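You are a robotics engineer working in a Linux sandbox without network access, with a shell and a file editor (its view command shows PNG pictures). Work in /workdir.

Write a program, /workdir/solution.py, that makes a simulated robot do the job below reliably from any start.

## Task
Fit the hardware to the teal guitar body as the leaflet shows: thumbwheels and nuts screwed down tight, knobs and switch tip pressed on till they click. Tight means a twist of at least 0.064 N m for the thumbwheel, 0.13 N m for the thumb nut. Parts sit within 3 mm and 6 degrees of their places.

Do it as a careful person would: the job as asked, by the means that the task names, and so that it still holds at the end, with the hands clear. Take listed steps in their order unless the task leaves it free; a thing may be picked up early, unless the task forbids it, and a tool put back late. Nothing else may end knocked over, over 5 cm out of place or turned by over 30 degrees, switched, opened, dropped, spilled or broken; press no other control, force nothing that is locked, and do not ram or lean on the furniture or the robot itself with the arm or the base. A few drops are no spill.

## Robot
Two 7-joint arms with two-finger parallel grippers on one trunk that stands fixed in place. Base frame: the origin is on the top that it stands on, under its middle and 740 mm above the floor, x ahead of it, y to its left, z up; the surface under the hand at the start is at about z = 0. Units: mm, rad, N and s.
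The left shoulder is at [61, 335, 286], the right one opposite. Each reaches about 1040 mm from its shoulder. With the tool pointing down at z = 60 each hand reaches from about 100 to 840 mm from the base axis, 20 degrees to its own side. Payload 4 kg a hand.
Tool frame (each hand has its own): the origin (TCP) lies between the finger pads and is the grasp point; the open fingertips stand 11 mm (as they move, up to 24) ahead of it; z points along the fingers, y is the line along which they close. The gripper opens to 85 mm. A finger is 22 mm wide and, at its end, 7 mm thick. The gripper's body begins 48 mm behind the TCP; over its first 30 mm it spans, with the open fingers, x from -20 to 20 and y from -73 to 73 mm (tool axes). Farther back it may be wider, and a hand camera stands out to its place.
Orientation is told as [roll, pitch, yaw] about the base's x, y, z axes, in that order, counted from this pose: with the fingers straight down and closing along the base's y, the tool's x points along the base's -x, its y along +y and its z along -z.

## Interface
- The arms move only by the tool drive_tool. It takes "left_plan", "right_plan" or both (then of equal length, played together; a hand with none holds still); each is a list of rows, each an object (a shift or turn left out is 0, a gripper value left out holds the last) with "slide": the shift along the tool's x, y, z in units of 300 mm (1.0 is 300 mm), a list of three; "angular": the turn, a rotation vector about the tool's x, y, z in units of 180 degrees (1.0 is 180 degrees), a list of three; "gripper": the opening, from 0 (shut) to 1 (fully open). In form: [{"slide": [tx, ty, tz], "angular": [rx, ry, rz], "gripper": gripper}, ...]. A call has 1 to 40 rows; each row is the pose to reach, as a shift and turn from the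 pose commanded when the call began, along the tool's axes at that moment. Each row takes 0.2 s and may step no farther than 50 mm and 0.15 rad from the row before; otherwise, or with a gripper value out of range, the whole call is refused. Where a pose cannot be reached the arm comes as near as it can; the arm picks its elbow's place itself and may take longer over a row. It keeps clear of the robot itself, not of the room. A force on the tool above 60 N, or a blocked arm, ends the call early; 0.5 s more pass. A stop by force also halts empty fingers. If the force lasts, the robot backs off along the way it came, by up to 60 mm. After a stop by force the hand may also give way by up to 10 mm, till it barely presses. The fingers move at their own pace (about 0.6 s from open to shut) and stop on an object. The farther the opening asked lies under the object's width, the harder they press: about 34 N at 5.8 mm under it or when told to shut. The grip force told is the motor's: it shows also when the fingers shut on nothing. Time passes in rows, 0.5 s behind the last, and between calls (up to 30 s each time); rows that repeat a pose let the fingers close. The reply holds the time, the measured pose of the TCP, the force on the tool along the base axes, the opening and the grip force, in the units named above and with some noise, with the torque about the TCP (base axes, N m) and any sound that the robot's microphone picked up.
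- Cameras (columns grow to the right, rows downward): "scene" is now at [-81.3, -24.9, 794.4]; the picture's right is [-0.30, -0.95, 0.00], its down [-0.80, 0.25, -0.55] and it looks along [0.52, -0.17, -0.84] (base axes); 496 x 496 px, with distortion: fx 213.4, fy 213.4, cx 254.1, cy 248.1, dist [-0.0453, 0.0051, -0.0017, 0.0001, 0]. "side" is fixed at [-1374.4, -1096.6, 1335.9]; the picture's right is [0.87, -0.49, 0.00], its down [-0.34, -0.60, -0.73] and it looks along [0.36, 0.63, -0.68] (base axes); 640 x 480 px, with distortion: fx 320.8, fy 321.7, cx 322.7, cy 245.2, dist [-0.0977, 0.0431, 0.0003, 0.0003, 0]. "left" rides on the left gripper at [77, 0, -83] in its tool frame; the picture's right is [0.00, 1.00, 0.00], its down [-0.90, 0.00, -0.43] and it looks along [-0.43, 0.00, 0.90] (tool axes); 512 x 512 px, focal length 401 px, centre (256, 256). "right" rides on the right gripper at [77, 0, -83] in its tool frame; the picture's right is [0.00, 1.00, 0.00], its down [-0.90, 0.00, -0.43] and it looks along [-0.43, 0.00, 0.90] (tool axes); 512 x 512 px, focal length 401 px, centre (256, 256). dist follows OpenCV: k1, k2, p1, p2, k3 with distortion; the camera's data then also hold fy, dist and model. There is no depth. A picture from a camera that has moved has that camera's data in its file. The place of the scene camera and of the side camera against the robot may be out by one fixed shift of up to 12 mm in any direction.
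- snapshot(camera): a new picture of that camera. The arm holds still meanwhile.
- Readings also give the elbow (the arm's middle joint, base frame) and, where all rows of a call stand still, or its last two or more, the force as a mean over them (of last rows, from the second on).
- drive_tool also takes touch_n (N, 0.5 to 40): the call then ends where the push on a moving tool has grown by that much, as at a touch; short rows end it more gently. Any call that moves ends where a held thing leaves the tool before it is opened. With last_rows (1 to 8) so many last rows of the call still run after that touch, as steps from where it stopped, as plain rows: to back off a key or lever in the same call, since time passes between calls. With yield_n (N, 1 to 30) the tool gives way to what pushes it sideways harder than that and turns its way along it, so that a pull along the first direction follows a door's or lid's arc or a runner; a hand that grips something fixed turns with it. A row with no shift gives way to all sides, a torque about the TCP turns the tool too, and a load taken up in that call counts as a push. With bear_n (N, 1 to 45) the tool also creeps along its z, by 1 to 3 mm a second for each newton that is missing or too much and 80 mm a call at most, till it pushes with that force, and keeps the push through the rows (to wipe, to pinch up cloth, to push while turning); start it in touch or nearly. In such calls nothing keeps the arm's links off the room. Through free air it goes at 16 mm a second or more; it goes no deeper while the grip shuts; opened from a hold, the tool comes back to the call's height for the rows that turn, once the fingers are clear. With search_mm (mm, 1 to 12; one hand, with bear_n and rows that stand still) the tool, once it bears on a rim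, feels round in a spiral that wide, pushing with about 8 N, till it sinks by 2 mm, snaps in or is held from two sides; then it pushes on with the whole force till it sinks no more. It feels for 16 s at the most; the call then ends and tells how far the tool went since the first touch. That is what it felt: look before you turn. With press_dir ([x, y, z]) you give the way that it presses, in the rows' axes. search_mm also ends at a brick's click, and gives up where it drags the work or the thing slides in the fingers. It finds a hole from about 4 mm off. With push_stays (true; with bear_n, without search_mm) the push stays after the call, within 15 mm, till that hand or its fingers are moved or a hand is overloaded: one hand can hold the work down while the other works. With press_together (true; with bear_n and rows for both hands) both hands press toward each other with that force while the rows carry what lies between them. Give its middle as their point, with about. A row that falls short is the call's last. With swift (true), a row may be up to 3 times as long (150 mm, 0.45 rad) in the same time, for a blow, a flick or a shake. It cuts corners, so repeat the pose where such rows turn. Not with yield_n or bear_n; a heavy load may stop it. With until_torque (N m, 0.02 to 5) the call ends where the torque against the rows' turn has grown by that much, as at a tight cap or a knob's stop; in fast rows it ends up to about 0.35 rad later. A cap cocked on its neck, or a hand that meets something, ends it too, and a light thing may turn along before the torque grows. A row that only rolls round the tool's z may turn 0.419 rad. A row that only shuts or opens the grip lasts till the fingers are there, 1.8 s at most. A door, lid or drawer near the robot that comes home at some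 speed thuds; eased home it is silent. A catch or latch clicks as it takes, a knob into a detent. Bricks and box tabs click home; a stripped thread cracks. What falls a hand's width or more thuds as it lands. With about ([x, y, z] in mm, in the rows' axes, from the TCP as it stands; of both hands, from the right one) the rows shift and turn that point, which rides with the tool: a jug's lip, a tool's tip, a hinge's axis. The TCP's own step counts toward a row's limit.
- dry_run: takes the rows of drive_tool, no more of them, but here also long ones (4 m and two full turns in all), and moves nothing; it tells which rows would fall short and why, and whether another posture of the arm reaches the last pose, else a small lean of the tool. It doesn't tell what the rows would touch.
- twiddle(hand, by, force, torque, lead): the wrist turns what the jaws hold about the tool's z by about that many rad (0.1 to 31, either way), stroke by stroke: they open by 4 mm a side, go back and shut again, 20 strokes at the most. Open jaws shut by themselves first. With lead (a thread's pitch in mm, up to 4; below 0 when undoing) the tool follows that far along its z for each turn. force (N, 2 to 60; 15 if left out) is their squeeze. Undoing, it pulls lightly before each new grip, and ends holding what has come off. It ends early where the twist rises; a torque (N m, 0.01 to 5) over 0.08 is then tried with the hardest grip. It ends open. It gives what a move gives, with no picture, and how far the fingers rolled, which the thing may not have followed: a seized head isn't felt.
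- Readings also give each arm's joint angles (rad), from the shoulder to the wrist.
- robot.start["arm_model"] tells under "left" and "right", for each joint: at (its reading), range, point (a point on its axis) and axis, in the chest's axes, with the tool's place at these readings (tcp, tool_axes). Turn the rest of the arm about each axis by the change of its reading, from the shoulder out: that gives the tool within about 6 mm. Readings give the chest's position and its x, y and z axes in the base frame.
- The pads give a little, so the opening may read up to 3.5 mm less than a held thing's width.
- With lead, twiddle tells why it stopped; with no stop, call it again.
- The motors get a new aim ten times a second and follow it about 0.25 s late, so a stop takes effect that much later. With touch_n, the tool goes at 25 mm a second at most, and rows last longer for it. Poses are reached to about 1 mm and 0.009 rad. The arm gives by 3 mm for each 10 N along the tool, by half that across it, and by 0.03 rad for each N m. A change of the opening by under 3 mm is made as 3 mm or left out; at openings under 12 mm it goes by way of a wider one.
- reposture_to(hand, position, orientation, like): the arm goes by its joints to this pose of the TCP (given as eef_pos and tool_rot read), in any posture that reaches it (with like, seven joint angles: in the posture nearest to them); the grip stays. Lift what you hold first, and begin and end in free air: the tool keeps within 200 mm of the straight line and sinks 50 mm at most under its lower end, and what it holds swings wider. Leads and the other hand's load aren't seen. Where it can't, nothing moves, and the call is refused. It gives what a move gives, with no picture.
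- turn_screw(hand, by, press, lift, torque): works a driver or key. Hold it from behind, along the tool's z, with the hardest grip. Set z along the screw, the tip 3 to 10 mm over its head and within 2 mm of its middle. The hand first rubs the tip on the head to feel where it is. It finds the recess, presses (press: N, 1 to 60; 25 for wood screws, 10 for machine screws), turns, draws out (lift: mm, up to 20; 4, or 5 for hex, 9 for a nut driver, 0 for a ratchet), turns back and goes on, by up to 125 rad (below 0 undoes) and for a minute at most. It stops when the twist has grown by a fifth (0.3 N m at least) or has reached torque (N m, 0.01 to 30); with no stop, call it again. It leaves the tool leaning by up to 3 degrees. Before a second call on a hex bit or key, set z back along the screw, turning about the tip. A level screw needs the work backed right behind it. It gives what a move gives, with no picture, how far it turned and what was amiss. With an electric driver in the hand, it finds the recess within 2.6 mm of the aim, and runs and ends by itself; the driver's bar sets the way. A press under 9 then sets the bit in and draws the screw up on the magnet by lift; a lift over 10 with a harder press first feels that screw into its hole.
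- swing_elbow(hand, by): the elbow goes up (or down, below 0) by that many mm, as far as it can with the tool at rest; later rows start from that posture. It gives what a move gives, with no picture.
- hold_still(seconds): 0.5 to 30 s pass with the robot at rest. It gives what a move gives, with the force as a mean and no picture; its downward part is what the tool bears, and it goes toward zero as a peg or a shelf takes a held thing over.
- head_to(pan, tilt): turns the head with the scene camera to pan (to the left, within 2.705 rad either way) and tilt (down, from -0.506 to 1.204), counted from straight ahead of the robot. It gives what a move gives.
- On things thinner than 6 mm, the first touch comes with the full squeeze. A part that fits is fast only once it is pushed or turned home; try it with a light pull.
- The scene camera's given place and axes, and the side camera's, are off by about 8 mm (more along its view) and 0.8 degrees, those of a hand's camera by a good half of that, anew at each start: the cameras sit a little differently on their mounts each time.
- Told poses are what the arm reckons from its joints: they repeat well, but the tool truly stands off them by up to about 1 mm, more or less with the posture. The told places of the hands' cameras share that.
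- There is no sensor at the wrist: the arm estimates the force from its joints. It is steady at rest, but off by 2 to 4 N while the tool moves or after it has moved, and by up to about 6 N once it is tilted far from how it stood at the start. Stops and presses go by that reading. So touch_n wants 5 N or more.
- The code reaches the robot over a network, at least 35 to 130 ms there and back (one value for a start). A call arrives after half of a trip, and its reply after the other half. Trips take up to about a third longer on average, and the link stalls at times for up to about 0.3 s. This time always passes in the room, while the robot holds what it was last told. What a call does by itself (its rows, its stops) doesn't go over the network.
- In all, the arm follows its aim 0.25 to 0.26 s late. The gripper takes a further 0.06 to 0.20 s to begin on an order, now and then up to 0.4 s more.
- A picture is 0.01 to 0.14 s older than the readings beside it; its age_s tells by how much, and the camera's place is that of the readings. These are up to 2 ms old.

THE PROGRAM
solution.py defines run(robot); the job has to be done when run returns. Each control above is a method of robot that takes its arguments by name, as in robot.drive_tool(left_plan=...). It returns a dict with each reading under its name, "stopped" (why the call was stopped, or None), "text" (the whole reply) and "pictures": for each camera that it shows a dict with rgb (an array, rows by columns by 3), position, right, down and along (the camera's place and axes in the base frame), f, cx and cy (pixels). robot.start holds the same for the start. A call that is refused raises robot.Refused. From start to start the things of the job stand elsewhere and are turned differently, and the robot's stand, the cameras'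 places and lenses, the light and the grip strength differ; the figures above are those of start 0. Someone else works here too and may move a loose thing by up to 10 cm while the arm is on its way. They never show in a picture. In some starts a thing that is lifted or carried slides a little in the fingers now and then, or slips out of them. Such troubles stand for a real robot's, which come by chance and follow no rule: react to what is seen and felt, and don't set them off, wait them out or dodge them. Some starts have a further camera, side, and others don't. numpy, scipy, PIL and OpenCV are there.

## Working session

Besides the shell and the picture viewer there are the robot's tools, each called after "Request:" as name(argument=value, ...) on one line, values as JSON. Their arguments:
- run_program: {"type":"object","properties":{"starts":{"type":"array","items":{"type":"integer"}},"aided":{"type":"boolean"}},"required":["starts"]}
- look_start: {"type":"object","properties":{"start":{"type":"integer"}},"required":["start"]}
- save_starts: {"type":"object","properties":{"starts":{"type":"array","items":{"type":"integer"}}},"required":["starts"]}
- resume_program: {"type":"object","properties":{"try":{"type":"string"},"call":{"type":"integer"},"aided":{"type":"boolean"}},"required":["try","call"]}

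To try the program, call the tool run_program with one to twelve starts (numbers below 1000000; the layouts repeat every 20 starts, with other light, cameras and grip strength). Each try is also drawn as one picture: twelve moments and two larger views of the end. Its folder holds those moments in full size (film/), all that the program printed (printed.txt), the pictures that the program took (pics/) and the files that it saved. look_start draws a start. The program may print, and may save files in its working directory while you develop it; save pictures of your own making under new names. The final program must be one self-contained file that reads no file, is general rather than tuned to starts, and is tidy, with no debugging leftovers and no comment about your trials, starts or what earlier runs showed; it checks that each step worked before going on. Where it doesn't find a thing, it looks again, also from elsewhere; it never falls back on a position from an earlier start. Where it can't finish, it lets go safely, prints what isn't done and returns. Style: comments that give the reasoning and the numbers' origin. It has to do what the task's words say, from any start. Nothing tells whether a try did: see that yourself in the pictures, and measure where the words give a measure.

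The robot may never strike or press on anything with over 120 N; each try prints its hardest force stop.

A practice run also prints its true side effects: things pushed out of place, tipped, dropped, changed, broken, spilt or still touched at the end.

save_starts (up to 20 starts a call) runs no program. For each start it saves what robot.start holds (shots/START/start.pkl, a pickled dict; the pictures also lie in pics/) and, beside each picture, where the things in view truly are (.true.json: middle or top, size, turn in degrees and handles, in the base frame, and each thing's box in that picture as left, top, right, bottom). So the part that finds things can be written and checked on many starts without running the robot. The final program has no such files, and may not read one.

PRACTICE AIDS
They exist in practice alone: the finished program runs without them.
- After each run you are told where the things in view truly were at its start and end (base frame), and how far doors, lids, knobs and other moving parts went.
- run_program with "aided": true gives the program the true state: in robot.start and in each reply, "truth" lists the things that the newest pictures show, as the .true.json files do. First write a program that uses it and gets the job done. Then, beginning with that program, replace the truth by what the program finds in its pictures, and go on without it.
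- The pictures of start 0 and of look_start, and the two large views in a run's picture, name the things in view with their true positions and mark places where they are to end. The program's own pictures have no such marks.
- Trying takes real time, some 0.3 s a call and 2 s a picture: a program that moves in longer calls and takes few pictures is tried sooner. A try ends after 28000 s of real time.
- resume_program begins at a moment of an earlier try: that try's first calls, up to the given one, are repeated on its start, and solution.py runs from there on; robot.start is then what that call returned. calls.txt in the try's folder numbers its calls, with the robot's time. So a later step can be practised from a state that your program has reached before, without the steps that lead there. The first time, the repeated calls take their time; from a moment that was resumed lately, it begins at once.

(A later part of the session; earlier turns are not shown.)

View /workdir/dev/v/m.png

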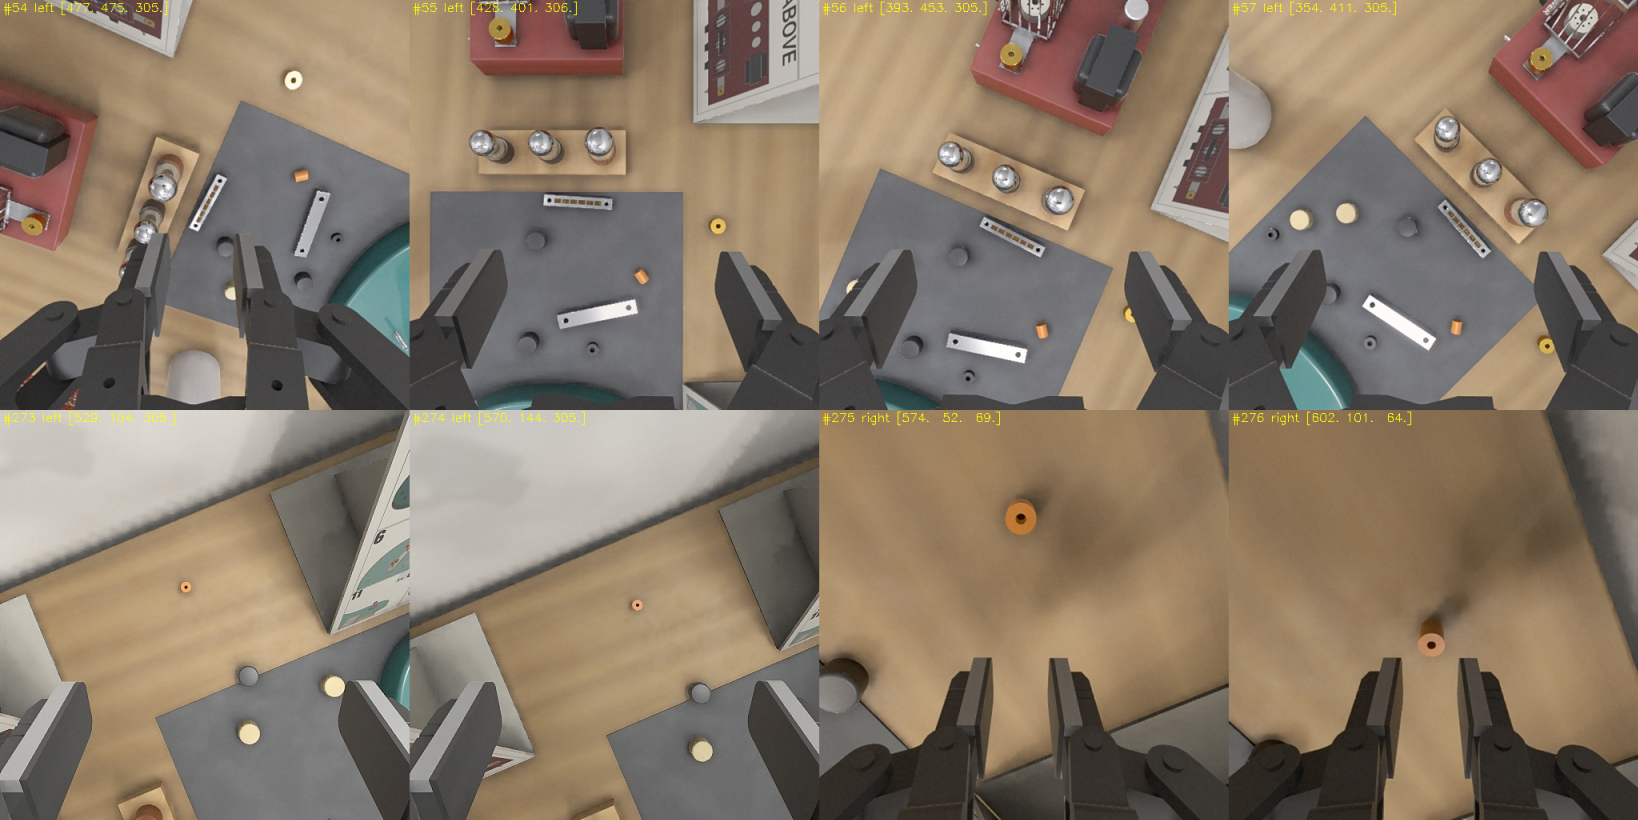

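```bash
cd /workdir; wc src/*; cat src/a_head.py src/b_view.py
```

```text
    94    313   2548 src/a_head.py
   109    634   5135 src/b_view.py
   353   2308  18063 src/c_arm.py
    61    394   2955 src/d_room.py
   161   1080   8068 src/e_edges.py
    78    605   4329 src/f_body.py
   190   1463  10977 src/g_parts.py
   181   1366  11034 src/h_find.py
    88    726   4799 src/i_grips.py
   415   2868  23385 src/j_bench.py
   531   3370  28541 src/k_work.py
  2261  15127 119834 total
"""Fit the hardware to the teal guitar body in the leaflet's order.

Units are mm, rad and N; places are in the base frame unless a name says otherwise.
"""
import collections
import contextlib
import copy
import functools
import itertools
import math
import re

import cv2
import numpy as np
from scipy import ndimage
from scipy.spatial.transform import Rotation

UP = np.array([0.0, 0.0, 1.0])


class Trouble(Exception):
    """A step did not work; the text says what was seen or felt."""


# ---------------------------------------------------------------- geometry

def wrap(angle, period=2 * math.pi):
    return (angle + period / 2) % period - period / 2


def arccos(cosine):
    return math.acos(min(1.0, max(-1.0, cosine)))


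def unit(vector):
    return vector / np.maximum(np.linalg.norm(vector, axis=-1, keepdims=True), 1e-9)


def turn(rotation_vector):
    return Rotation.from_rotvec(rotation_vector).as_matrix()


def turn_z(angle):
    c, s = math.cos(angle), math.sin(angle)
    return np.array([[c, -s, 0.0], [s, c, 0.0], [0.0, 0.0, 1.0]])


def turn_y(angle):
    c, s = math.cos(angle), math.sin(angle)
    return np.array([[c, 0.0, s], [0.0, 1.0, 0.0], [-s, 0.0, c]])


class Pose:
    """A place p and three axes, the columns of R. a @ b is b seen from the frame that holds a."""

    def __init__(self, p=(0.0, 0.0, 0.0), R=np.eye(3)):
        self.p = np.array(p, float)
        self.R = R

    def __matmul__(self, other):
        return Pose(self.apply(other.p), self.R @ other.R)

    def apply(self, points):
        return np.asarray(points, float) @ self.R.T + self.p

    def local(self, points):
        return (np.asarray(points, float) - self.p) @ self.R

    def inverse(self):
        return Pose(-self.p @ self.R, self.R.T)

    def shifted(self, by):
        return Pose(self.p + by, self.R)

    def towards(self, other, share):
        swing = Rotation.from_matrix(self.R.T @ other.R).as_rotvec()
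        return Pose(self.p + share * (other.p - self.p), self.R @ turn(share * swing))

    def gap(self, other):
        """Distance and angle to another pose."""
        return np.linalg.norm(other.p - self.p), arccos((np.trace(self.R.T @ other.R) - 1) / 2)

    @property
    def yaw(self):
        return math.atan2(self.R[1, 0], self.R[0, 0])


def upright(p, yaw=0.0):
    return Pose(p, turn_z(yaw))


def tool_axes(heading, lean=0.0):
    """Fingers down and the camera towards heading; a lean above 0 lifts the camera's side."""
    return turn_z(heading) @ np.diag([1.0, -1.0, -1.0]) @ turn_y(lean)


# ---------------------------------------------------------------- pictures

CAMERA_TILT = math.atan2(0.43, 0.90)    # with this lean a hand camera looks straight down
HAND_CAMERA = Pose((77, 0, -83), turn_y(-CAMERA_TILT) @ turn_z(math.pi / 2))    # from the data sheet


class View:
    """One picture with its camera."""

    def __init__(self, picture):
        self.rgb = picture['rgb'].astype(np.float32)
        u, _, vt = np.linalg.svd(np.array([picture['right'], picture['down'], picture['along']]).T)
        self.camera = self.told = Pose(picture['position'], u @ vt)
        self.focal = np.array([picture['f'], picture.get('fy', picture['f'])])
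        self.centre = np.array([picture['cx'], picture['cy']])
        self.dist = picture.get('dist')
        self.usable = np.pad(np.ones(np.subtract(self.rgb.shape[:2], 6), np.uint8), 3)
        self.grey = None        # the colour that the mat has in this camera's pictures
        self.tool = None        # the pose of the tool that carried the camera

    def remount(self, mount):
        """mount is the shift and the turn by which the camera stands off its told place."""
        self.camera = self.told @ Pose(mount[:3], turn(mount[3:]))
        return self

    def hide(self, corners, margin=0):
        """Leave out what a convex thing with these corners covers, and a margin of so many pixels."""
        silhouette = cv2.convexHull(self.project(corners).astype(np.int32))
        cv2.fillConvexPoly(self.usable, silhouette, 0)
        cv2.polylines(self.usable, [silhouette], True, 0, 1 + 2 * margin)

    def project(self, points):
        c = self.camera.local(points)
        xy = c[..., :2] / np.maximum(c[..., 2:], 1e-3)
        if self.dist is not None:
            k1, k2, p1, p2, k3 = self.dist
            x, y = np.moveaxis(np.clip(xy, -2, 2), -1, 0)
            r = x * x + y * y
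            s = 1 + r * (k1 + r * (k2 + r * k3))
            xy = np.stack([x * s + 2 * p1 * x * y + p2 * (r + 2 * x * x),
                           y * s + 2 * p2 * x * y + p1 * (r + 2 * y * y)], -1)
        return np.clip(self.centre + self.focal * xy, -1e4, 1e4)

    def colours(self, pixels):
        return sample(self.rgb, pixels)

    def shows(self, pixels):
        return sample(self.usable, pixels, cv2.INTER_NEAREST, cv2.BORDER_CONSTANT) > 0

    def tones(self, rgb):
        """Colours against the mat's, as logarithms: how light, how warm (red over blue), how lime."""
        red, green, blue = np.moveaxis(np.log(rgb / self.grey + 0.03), -1, 0)
        return np.stack([green, red - blue, green - (red + blue) / 2], -1)

    def footprint(self):
        """The piece of the table that it shows, up to 520 mm from the camera."""
        rays = np.array([(x, y, 1) for x in (-0.64, 0.64) for y in (-0.64, 0.6)]) @ self.camera.R.T
        corners = self.camera.p + rays * np.minimum(self.camera.p[2] / np.maximum(-rays[:, 2:], 1e-3), 520)
        return Grid(corners.min(0)[:2], corners.max(0)[:2], 1)

    def directions(self):
        return directions(self.rgb, 1.3, 1.2)


def directions(picture, blur, grain):
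    """The direction of the edge at each pixel, as cosine and sine of its doubled angle.

    Doubling makes dark-to-light and light-to-dark alike. The length is about 1 for any slope steeper
    than grain (levels a pixel), so that black on grey counts like white on grey."""
    picture = cv2.GaussianBlur(picture, (0, 0), blur)
    dx, dy = cv2.Sobel(picture, -1, 1, 0, scale=1 / 8), cv2.Sobel(picture, -1, 0, 1, scale=1 / 8)
    xx, yy, xy = (cv2.transform(a * b, np.ones((1, 3))) for a, b in ((dx, dx), (dy, dy), (dx, dy)))
    return np.dstack([yy - xx, -2 * xy]) / (xx + yy + grain ** 2)[..., None]


def sample(image, pixels, how=cv2.INTER_LINEAR, border=cv2.BORDER_REPLICATE):
    """The image's values at pixels (..., 2). remap takes only 32767 a side, hence the folding."""
    flat = np.asarray(pixels, np.float32).reshape(-1, 2)
    folded = np.resize(flat, (len(flat) // 256 + 1, 256, 2))
    values = cv2.remap(image, folded, None, how, borderMode=border)
    return values.reshape((-1,) + image.shape[2:])[:len(flat)].reshape(pixels.shape[:-1] + image.shape[2:])


class Grid:
    """Square cells on a level plane; the first index runs along x."""

    def __init__(self, low, high, cell):
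        self.low, self.cell = np.array(low, float), cell
        self.xy = np.stack(np.meshgrid(np.arange(low[0], high[0], cell),
                                       np.arange(low[1], high[1], cell), indexing='ij'), -1)
        self.shape = self.xy.shape[:2]

    def at(self, z):
        return np.dstack([self.xy, np.full(self.shape, float(z))])

    def pixels(self, points):
        return ((np.asarray(points)[..., :2] - self.low) / self.cell)[..., ::-1]

    def lookup(self, values, points):
        return sample(values, self.pixels(points), cv2.INTER_NEAREST)

    def fill(self, *polygons):
        mask = np.zeros(self.shape, np.uint8)
        for polygon in polygons:
            cv2.fillPoly(mask, [np.round(self.pixels(polygon) * 16).astype(np.int32)], 1, shift=4)
        return mask
```

```bash
cd /workdir; cat src/c_arm.py src/d_room.py
```

```text
# ---------------------------------------------------------------- arms

UPPER_ARM, FOREARM, WRIST_TO_TCP = 421.0, 314.0, 309.0    # from robot.start["arm_model"]
SHOULDERS = {'left': np.array([60.0, 330.0, 286.0]), 'right': np.array([60.0, -330.0, 286.0])}
ROW_MM, ROW_RAD = 45.0, 0.135   # a tenth under the limits of one row
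FULL_OPEN = 85.0
PAD_HALF = 11.0                 # half a finger's width


def tip_reach(opening):
    """How far the fingertips stand ahead of the TCP: 11 mm when open, on 57 mm parallel links."""
    return math.sqrt(57.0 ** 2 - (opening / 2 - 5.9) ** 2) - 32.8


def hand_balls(width, spare=0.0):
    """The hand as balls (x, y, z, radius) in the tool frame, for all openings from width to width + spare.

    The fingers' balls are points on their edges."""
    tip, opening = tip_reach(width), min(width + spare, FULL_OPEN)
    inner, balls = opening / 2, []
    for side in (-1, 1):
        # A pad is 7 to 8 mm thick; 6.5 mm up its backing makes that 13 mm.
        balls += [(x, side * y, z, 1.0) for x in (-PAD_HALF, 0, PAD_HALF)
                  for y, z in ((width / 2, tip), (inner + 8, tip), (inner + 13, tip - 6.5), (inner + 14, tip - 22))]
        balls += [(0, side * (inner + 10), tip - 42, 18.0), (0, side * (38 + opening / 6), -52, 23.0)]
    balls += [(0, 0, -70, 30.0), (-34, 0, -103, 30.0), (60, 0, -105, 26.0), (85, 0, -97, 24.0), (52, 0, -160, 34.0)]
    balls += [(0, 0, -z, 47.0) for z in (112, 150, 190, 230, 270, 309)]
    return np.array(balls)


def hand_corners(opening):
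    """Convex pieces, in the tool frame, that cover what the hand's camera sees of the hand."""
    tip, inner = tip_reach(opening), opening / 2
    section = ((inner - 1, tip + 2), (inner + 11, tip + 2), (inner + 17, tip - 6), (inner - 1, tip - 60),
               (inner + 45, tip - 38), (inner + 70, tip - 60))
    fingers = [[(x, side * y, z) for x in (-14, 14) for y, z in section] for side in (-1, 1)]
    return fingers + [[(x, y, -46) for x in (0, 22) for y in (-50, 50)]]


def radius_for(shoulder_angle, rise):
    """How far out the wrist is, at this rise over the shoulder, when the upper arm leans out by that angle."""
    drop = UPPER_ARM * math.cos(shoulder_angle) - rise
    return UPPER_ARM * math.sin(shoulder_angle) + math.sqrt(max(FOREARM ** 2 - drop ** 2, 0.0))


def straight(start, goal, step=10.0):
    """Poses along the straight way, both ends included."""
    distance, angle = start.gap(goal)
    return [start.towards(goal, share) for share in np.linspace(0, 1, 2 + int(max(distance / step, angle / 0.06)))]


def paced(path):
    """Cut a finely sampled path into rows that keep within a row's limits and start and end gently."""
    gaps = [a.gap(b) for a, b in zip(path, path[1:])]
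    run = np.cumsum([0.0] + [max(d / ROW_MM, a / ROW_RAD) + 1e-9 for d, a in gaps])
    if run[-1] < 0.1:
        return path[-1:]
    middles = np.arange(math.ceil(run[-1]) + 2) + 0.5
    steps = np.minimum(2, np.minimum(middles, middles[::-1]))
    places = np.interp(np.cumsum(steps) * run[-1] / steps.sum(), run, np.arange(len(path)))
    index = np.minimum(places.astype(int), len(path) - 2)
    return [path[i].towards(path[i + 1], place - i) for i, place in zip(index, places)]


class Arm:
    """One arm with its gripper and camera. aim is the pose from which the next rows count."""

    def __init__(self, robot, name):
        self.robot, self.name = robot, name
        self.side = 1 if name == 'left' else -1
        self.shoulder = SHOULDERS[name]
        self.reply = robot.start
        self.aim = self.pose
        self.mount = np.zeros(6)    # see View.remount
        self.grey = None            # see View.tones
        self.heard_click = False
        self.parked = False
        self.load = None            # the part in the fingers
        self.held = None            # its pose in the tool's frame
        self.holding = 0.0          # the opening read when it was gripped

    # ---- readings

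    def read(self, key):
        return np.array(self.reply[f'{self.name}_{key}'], float)

    @property
    def pose(self):
        axes = Rotation.from_euler('xyz', self.read('tool_rot')).as_matrix() @ np.diag([-1.0, 1.0, -1.0])
        return Pose(self.read('eef_pos'), axes)

    @property
    def width(self):
        return min(float(self.read('gripper_width')), FULL_OPEN)

    @property
    def lift(self):
        """The upward force on the tool. It has an offset, so only its changes count."""
        return self.read('contact_force')[2]

    @property
    def lost_load(self):
        """The fingers are told to shut for as long as they hold, so they close on when a part slips out."""
        return self.load is not None and self.width < self.holding - 3

    def check_load(self):
        if self.lost_load:
            raise Trouble(f'the {self.load.kind.name} has left the fingers')

    def call(self, control, **arguments):
        """Use one of the robot's controls. Returns why it ended early, or None."""
        try:
            self.reply = getattr(self.robot, control)(**arguments)
        except self.robot.Refused as refusal:
            raise Trouble(f'{control} was refused: {refusal}') from None
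        text = self.reply['text']
        self.heard_click |= bool(re.search(r'heard:.*(snap|click)', text))
        log_call(self, control, arguments)  # DEV
        return self.reply['stopped'] or ('a row was out of reach' if 'out of reach' in text else None)

    def look(self):
        self.settle()
        self.check_load()
        view = View(self.robot.snapshot(camera=self.name)['pictures'][self.name]).remount(self.mount)
        view.tool, view.grey = self.pose, self.grey
        for corners in hand_corners(self.width):
            view.hide(view.tool.apply(corners))
        log_view(self, view)  # DEV
        return view

    def would_show(self, poses, points):
        """For each pose of the tool, the share of the points that its camera has in view past the fingers."""
        view = View(self.robot.start['pictures'][self.name])
        view.camera = HAND_CAMERA
        for corners in hand_corners(self.width):
            view.hide(corners)
        return [view.shows(view.project(pose.local(points))).mean() for pose in poses]

    # ---- moving

    def plan(self, rows, opening=None):
        plan, before = [], np.zeros(3)
        for pose in rows:
            step = self.aim.inverse() @ pose
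            angular = Rotation.from_matrix(step.R).as_rotvec()
            # Past half a turn the vector has to grow on instead of flipping over.
            before = min(angular, angular - 2 * math.pi * unit(angular), key=lambda v: np.linalg.norm(v - before))
            row = {'slide': (step.p / 300).tolist(), 'angular': (before / math.pi).tolist()}
            if opening is not None:
                row['gripper'] = min(opening / FULL_OPEN, 1.0)
            plan.append(row)
        return {f'{self.name}_plan': plan}

    def drive(self, rows, opening=None, **options):
        """Play the rows. Returns why they ended early, or None."""
        while rows:
            # Rows are given as turns from the call's first pose; beyond 2.8 rad a new call is begun.
            count = next((k for k, row in enumerate(rows[:40]) if k and self.aim.gap(row)[1] > 2.8), 40)
            batch, rows = rows[:count], rows[count:]
            stopped = self.call('drive_tool', **self.plan(batch, opening), **options)
            self.aim = batch[-1]
            if stopped or 'bear_n' in options:
                self.settle()
                return stopped
        return None

    def settle(self):
        """Wait till the arm has stopped swaying, and count on from where it stands.

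        The arm stays up to 1 mm off what is commanded; counting from the reading takes that out."""
        for _ in range(6):
            before = self.pose
            self.call('hold_still', seconds=0.5)
            if before.gap(self.pose)[0] < 0.12:
                break
        self.aim = self.pose

    def grip(self, opening):
        self.drive([self.aim], opening)

    def slide(self, goal):
        """A short, straight move through free air."""
        stopped = self.drive(paced(straight(self.aim, goal)))
        if stopped:
            raise Trouble(f'the {self.name} arm was stopped: {stopped}')

    def approach(self, goal, rises):
        """Come down over goal in stages, ending at the last of the rises.

        Each stop is off to the side by a steady part and by about 0.3 mm of chance. Going by the
        mean of all stops takes out the one without chasing the other."""
        for count, rise in enumerate(rises, 2):
            self.slide(goal.shifted(rise * UP))
            self.aim = self.aim.shifted((self.pose.p - self.aim.p) / count)

    def feel(self, *poses, step=1.5):
        """Go slowly through these poses or to the first touch. Returns how far above the last the tool ends."""
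        rows = [row for start, goal in zip((self.aim, *poses), poses) for row in straight(start, goal, step)[1:]]
        # The force reading is off by up to 4 N on the move, so 7 N is the lightest sure touch.
        self.drive(rows, touch_n=7)
        return self.pose.p[2] - poses[-1].p[2]

    def push(self, force, **options):
        """Bear straight down."""
        return self.drive([self.aim] * 5, bear_n=force, press_dir=(-self.aim.R[2]).tolist(), **options)

    def ease(self, unloaded):
        """Take the push off, or the hand would jump down on opening. The arm gives 0.3 mm a newton."""
        for _ in range(3):
            if self.lift - unloaded > 3:
                self.drive(straight(self.aim, self.aim.shifted(UP * 0.3 * (self.lift - unloaded - 1)), 3)[1:])
                self.settle()

    def can_follow(self, rows):
        """Ask the robot. dry_run takes only 40 rows, but long ones, so the rows are thinned out."""
        every = math.ceil(len(rows) / 40)
        try:
            text = self.robot.dry_run(**self.plan(rows[::-every][::-1]))['text']
            if 'every row is in reach' not in text: log('   dry run:', text[:200].replace('\n', ' / '))  # DEV
            return 'every row is in reach' in text
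        except self.robot.Refused:
            return False

    def raise_elbow(self):
        """The arm picks its elbow's place itself. All planning here assumes that it stands up."""
        if abs(self.read('joint angles')[2]) > 0.9 and self.read('joint angles')[1] > 0:
            self.call('swing_elbow', hand=self.name, by=300)
            self.settle()
        _, shoulder, twist, *_ = self.read('joint angles')
        if (abs(twist) > 1.3 or shoulder < -0.1) and self.aim.p[2] > 250:
            # The shoulder has flipped over; the way back leads through the upright upper arm.
            _, azimuth, _, _, _, roll = self.polar(self.aim)
            goal = self.from_polar([radius_for(0, 330), azimuth, 307, 0, 0, np.clip(roll, -2, 2)])
            angles = Rotation.from_matrix(goal.R @ np.diag([-1.0, 1.0, -1.0])).as_euler('xyz')
            with contextlib.suppress(Trouble):
                self.call('reposture_to', hand=self.name, position=goal.p.tolist(), orientation=angles.tolist(),
                          like=self.joints_for(goal))
                self.settle()

    # ---- a rough model of the arm, for choosing poses and ways

    def elbow_for(self, pose):
        """The wrist's middle, and the elbow's place when it stands straight above the line to it."""
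        wrist = pose.p - WRIST_TO_TCP * pose.R[:, 2]
        offset = wrist - self.shoulder
        distance, radius = math.hypot(*offset), max(math.hypot(*offset[:2]), 1e-6)
        cosine = (UPPER_ARM ** 2 + distance ** 2 - FOREARM ** 2) / (2 * UPPER_ARM * distance)
        rise = math.atan2(offset[2], radius) + arccos(cosine)
        return wrist, self.shoulder + UPPER_ARM * np.append(offset[:2] / radius * math.cos(rise), math.sin(rise))

    def joints_for(self, pose):
        """The joint angles for a pose with the elbow up."""
        wrist, elbow = self.elbow_for(pose)
        azimuth = math.atan2(wrist[1] - self.shoulder[1], wrist[0] - self.shoulder[0])
        out, across, _ = turn_z(azimuth).T
        upper, fore, (x, y, z) = (elbow - self.shoulder) / UPPER_ARM, unit(wrist - elbow), pose.R.T
        twist = math.atan2(z @ across, z @ (fore[2] * out - (fore @ out) * UP))
        return [-self.side * azimuth, math.atan2(upper @ out, upper[2]), 0.0, arccos(upper @ fore),
                self.side * twist, arccos(fore @ z), -self.side * math.atan2(fore @ y, fore @ x)]

    def strain(self, pose):
        """0 for a comfortable pose, more near joint limits and singular postures, infinite beyond."""
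        distance = math.hypot(*(pose.p - WRIST_TO_TCP * pose.R[:, 2] - self.shoulder))
        # The elbow's range allows 244 to 735 mm from shoulder to wrist.
        if not 252 < distance < 724:
            return math.inf
        swing, shoulder, _, _, twist, bend, roll = self.joints_for(pose)
        if abs(swing) > 2.4 or shoulder < 0.05 or abs(twist) > 2 or bend > 1.92 or abs(roll) > 2.65:
            return math.inf
        return (max(0.0, 290 - distance) / 60 + max(0.0, distance - 680) / 60 + 8 * max(0.0, 0.22 - shoulder)
                + 3 * max(0.0, 0.45 - bend) + 0.1 * abs(roll) + 1.5 * max(0.0, abs(roll) - 1.9))

    def polar(self, pose):
        """A pose as the arm sees it: the wrist's radius and azimuth about the shoulder, the TCP's
        height, and the tool's tilt (two values) and roll against the arm's upright plane."""
        offset = pose.p - WRIST_TO_TCP * pose.R[:, 2] - self.shoulder
        azimuth = math.atan2(offset[1], offset[0])
        axes = turn_z(-azimuth) @ pose.R
        across = math.hypot(axes[0, 2], axes[1, 2])
        tilt = np.array([axes[1, 2], -axes[0, 2], 0.0]) * math.atan2(across, -axes[2, 2]) / max(across, 1e-9)
        level = turn(-tilt) @ axes
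        roll = math.atan2(level[1, 0], level[0, 0])
        # Of roll's values a turn apart, the one that the last joint has.
        last_joint = -self.side * self.joints_for(pose)[6]
        return np.array([math.hypot(*offset[:2]), azimuth, pose.p[2], *tilt[:2], last_joint + wrap(roll - last_joint)])

    def from_polar(self, polar):
        radius, azimuth, z, tilt_x, tilt_y, roll = polar
        axes = turn_z(azimuth) @ turn([tilt_x, tilt_y, 0.0]) @ tool_axes(roll)
        p = self.shoulder + turn_z(azimuth)[:, 0] * radius + WRIST_TO_TCP * axes[:, 2]
        return Pose([p[0], p[1], z], axes)

    def routes(self, goal):
        """Ways to goal, the lowest first, each as three paths: up, across and down.

        A swing round the shoulder rolls the way that the last joint allows, not the shortest way,
        and keeps the upper arm leaning out, since upright it is singular and may flip over. Its
        different radii give a choice of ways past the mast."""
        def raised(pose):
            while pose.p[2] < height - 0.1:
                higher = pose.shifted(UP * min(20, height - pose.p[2]))
                if self.strain(higher) > self.strain(pose) + 0.5 and self.strain(higher) > 1.5:
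                    break
                pose = higher
            return pose

        def aloft(polar, radius):
            rise = height + WRIST_TO_TCP * math.cos(math.hypot(*polar[3:5])) - self.shoulder[2]
            least = max(radius_for(0.22, rise), math.sqrt(max(265 ** 2 - rise ** 2, 0.0)))
            return np.r_[min(max(radius, least), math.sqrt(max(722 ** 2 - rise ** 2, 0.0))), polar[1], height, polar[3:]]

        top = max(self.aim.p[2], goal.p[2])
        for height in [top] + [z for z in (top + 35, 130, 210, 310, 380) if z > top + 20]:
            leave, arrive = raised(self.aim), raised(goal)
            up, down = straight(self.aim, leave), straight(arrive, goal)
            start, end = self.polar(leave), self.polar(arrive)
            last_joint = -self.side * self.read('joint angles')[6]
            start[5] = last_joint + wrap(start[5] - last_joint)
            across = straight(leave, arrive)
            worst = max(self.strain(leave), self.strain(arrive)) + 0.5
            if abs(end[5] - start[5]) + abs(end[1] - start[1]) < 3 and max(map(self.strain, across)) < worst:
                yield up, across, down
            for radii in [(start[0], end[0])] + [(radius, radius) for radius in (end[0], start[0], 450, 350, 550)]:
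                corners = [aloft(start, start[0]), aloft(start, radii[0]), aloft(end, radii[1]), aloft(end, end[0])]
                swing = [self.from_polar(a + share * (b - a)) for a, b in zip(corners, corners[1:])
                         for share in np.linspace(0, 1, 2 + int(np.abs((b - a) / [15, 0.03, 15, 0.08, 0.08, 0.1]).max()))]
                yield up, straight(leave, swing[0]) + swing + straight(swing[-1], arrive), down

    def balls(self, poses, hand):
        """Hand, forearm and upper arm as balls in the base frame: their centres for each pose, and their radii."""
        wrists, elbows = np.moveaxis([self.elbow_for(pose) for pose in poses], 1, 0)
        links = [wrists + (elbows - wrists) * k / 4 for k in (1, 2, 3, 4)]
        links += [elbows + (self.shoulder - elbows) * k / 5 for k in (1, 2)]
        hands = np.array([pose.apply(hand[:, :3]) for pose in poses])
        return np.hstack([hands, np.stack(links, 1)]), np.r_[hand[:, 3], np.full(6, 60.0)]

    def hand(self):
        """The hand as it is now, with what it holds, as balls in the tool frame."""
        balls = hand_balls(self.width)
        if self.load is None:
            return balls
        points = self.held.apply(self.load.kind.corners)
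        return np.vstack([balls, np.column_stack([points, np.ones(len(points))])])

    def rods(self, pose, elbow):
        wrist = pose.p - WRIST_TO_TCP * pose.R[:, 2]
        return [Rod(self.shoulder, elbow, 60), Rod(elbow, wrist, 60), Rod(wrist, pose.p, 100)]

    def parking(self, azimuth=1.2):
        """A pose out to its own side and above everything."""
        return self.from_polar([470, self.side * azimuth, 330, 0, 0, 0])


# ---------------------------------------------------------------- obstacles

AMPLE = 12.0    # a gap beyond which more room is no gain


class Rod:
    def __init__(self, start, end, radius):
        self.start, self.span, self.radius = np.array(start, float), np.subtract(end, start), radius

    def gaps(self, centres, radii):
        offset = centres - self.start
        share = np.clip(offset @ self.span / (self.span @ self.span), 0, 1)
        return np.linalg.norm(offset - share[..., None] * self.span, axis=-1) - self.radius - radii


class Prism:
    """A polygon, widened by a margin, that stands on the table and reaches up to top."""

    def __init__(self, polygon, top, margin=0.0):
        self.polygon, self.top, self.margin = np.asarray(polygon, float)[:, :2], top, margin
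        self.middle = self.polygon.mean(0)
        self.radius = np.linalg.norm(self.polygon - self.middle, axis=1).max()

    def gaps(self, centres, radii):
        above = np.maximum(centres[..., 2] - self.top, 0)
        level = np.maximum(np.linalg.norm(centres[..., :2] - self.middle, axis=-1) - self.radius, 0)
        # Only near balls are worth the exact distance.
        near = np.hypot(level, above) < radii + 30
        offset = centres[near][:, None, :2] - self.polygon
        edges = np.roll(self.polygon, -1, 0) - self.polygon
        share = np.clip((offset * edges).sum(-1) / (edges * edges).sum(-1), 0, 1)
        crossed = (offset[..., 1] < 0) != (offset[..., 1] < edges[:, 1])
        crossed &= (offset[..., 0] * edges[:, 1] < offset[..., 1] * edges[:, 0]) == (edges[:, 1] > 0)
        level[near] = np.linalg.norm(offset - share[..., None] * edges, axis=-1).min(1) * (crossed.sum(1) % 2 == 0)
        gaps = np.hypot(np.maximum(level - self.margin, 0), above) - radii
        # Heights are known well, so whatever passes over the top is as good as clear.
        return np.where(above > radii, np.maximum(gaps, AMPLE), gaps)


def hull(points):
    return cv2.convexHull(np.asarray(points, np.float32)[:, :2].copy())[:, 0].astype(float)


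def circle(diameter, x=0.0, y=0.0, corners=24):
    """The polygon whose sides touch the circle."""
    angles, radius = np.arange(corners) * 2 * math.pi / corners, diameter / 2 / math.cos(math.pi / corners)
    return np.stack([x + radius * np.cos(angles), y + radius * np.sin(angles)], 1)


def box(length, width, x=0.0, y=0.0):
    return np.array([(-1, -1), (1, -1), (1, 1), (-1, 1)]) * [length / 2, width / 2] + [x, y]


# The robot's fixed parts, measured in its own pictures: the mast's foot, bracket, pole and head,
# and each arm's column with the socket box behind it.
ROBOT_FEET = [Prism(circle(104), 50), Prism(box(150, 66, -18), 118)]
ROBOT_FEET += [Prism(polygon, top) for x, y, _ in SHOULDERS.values()
               for polygon, top in ((circle(96, x, y), 335), (box(50, 70, x - 40, y), 130))]
MAST = [Rod((0, 0, 100), (-170, 0, 700), 25), Rod((-170, 0, 700), (-90, 0, 800), 80)]
```

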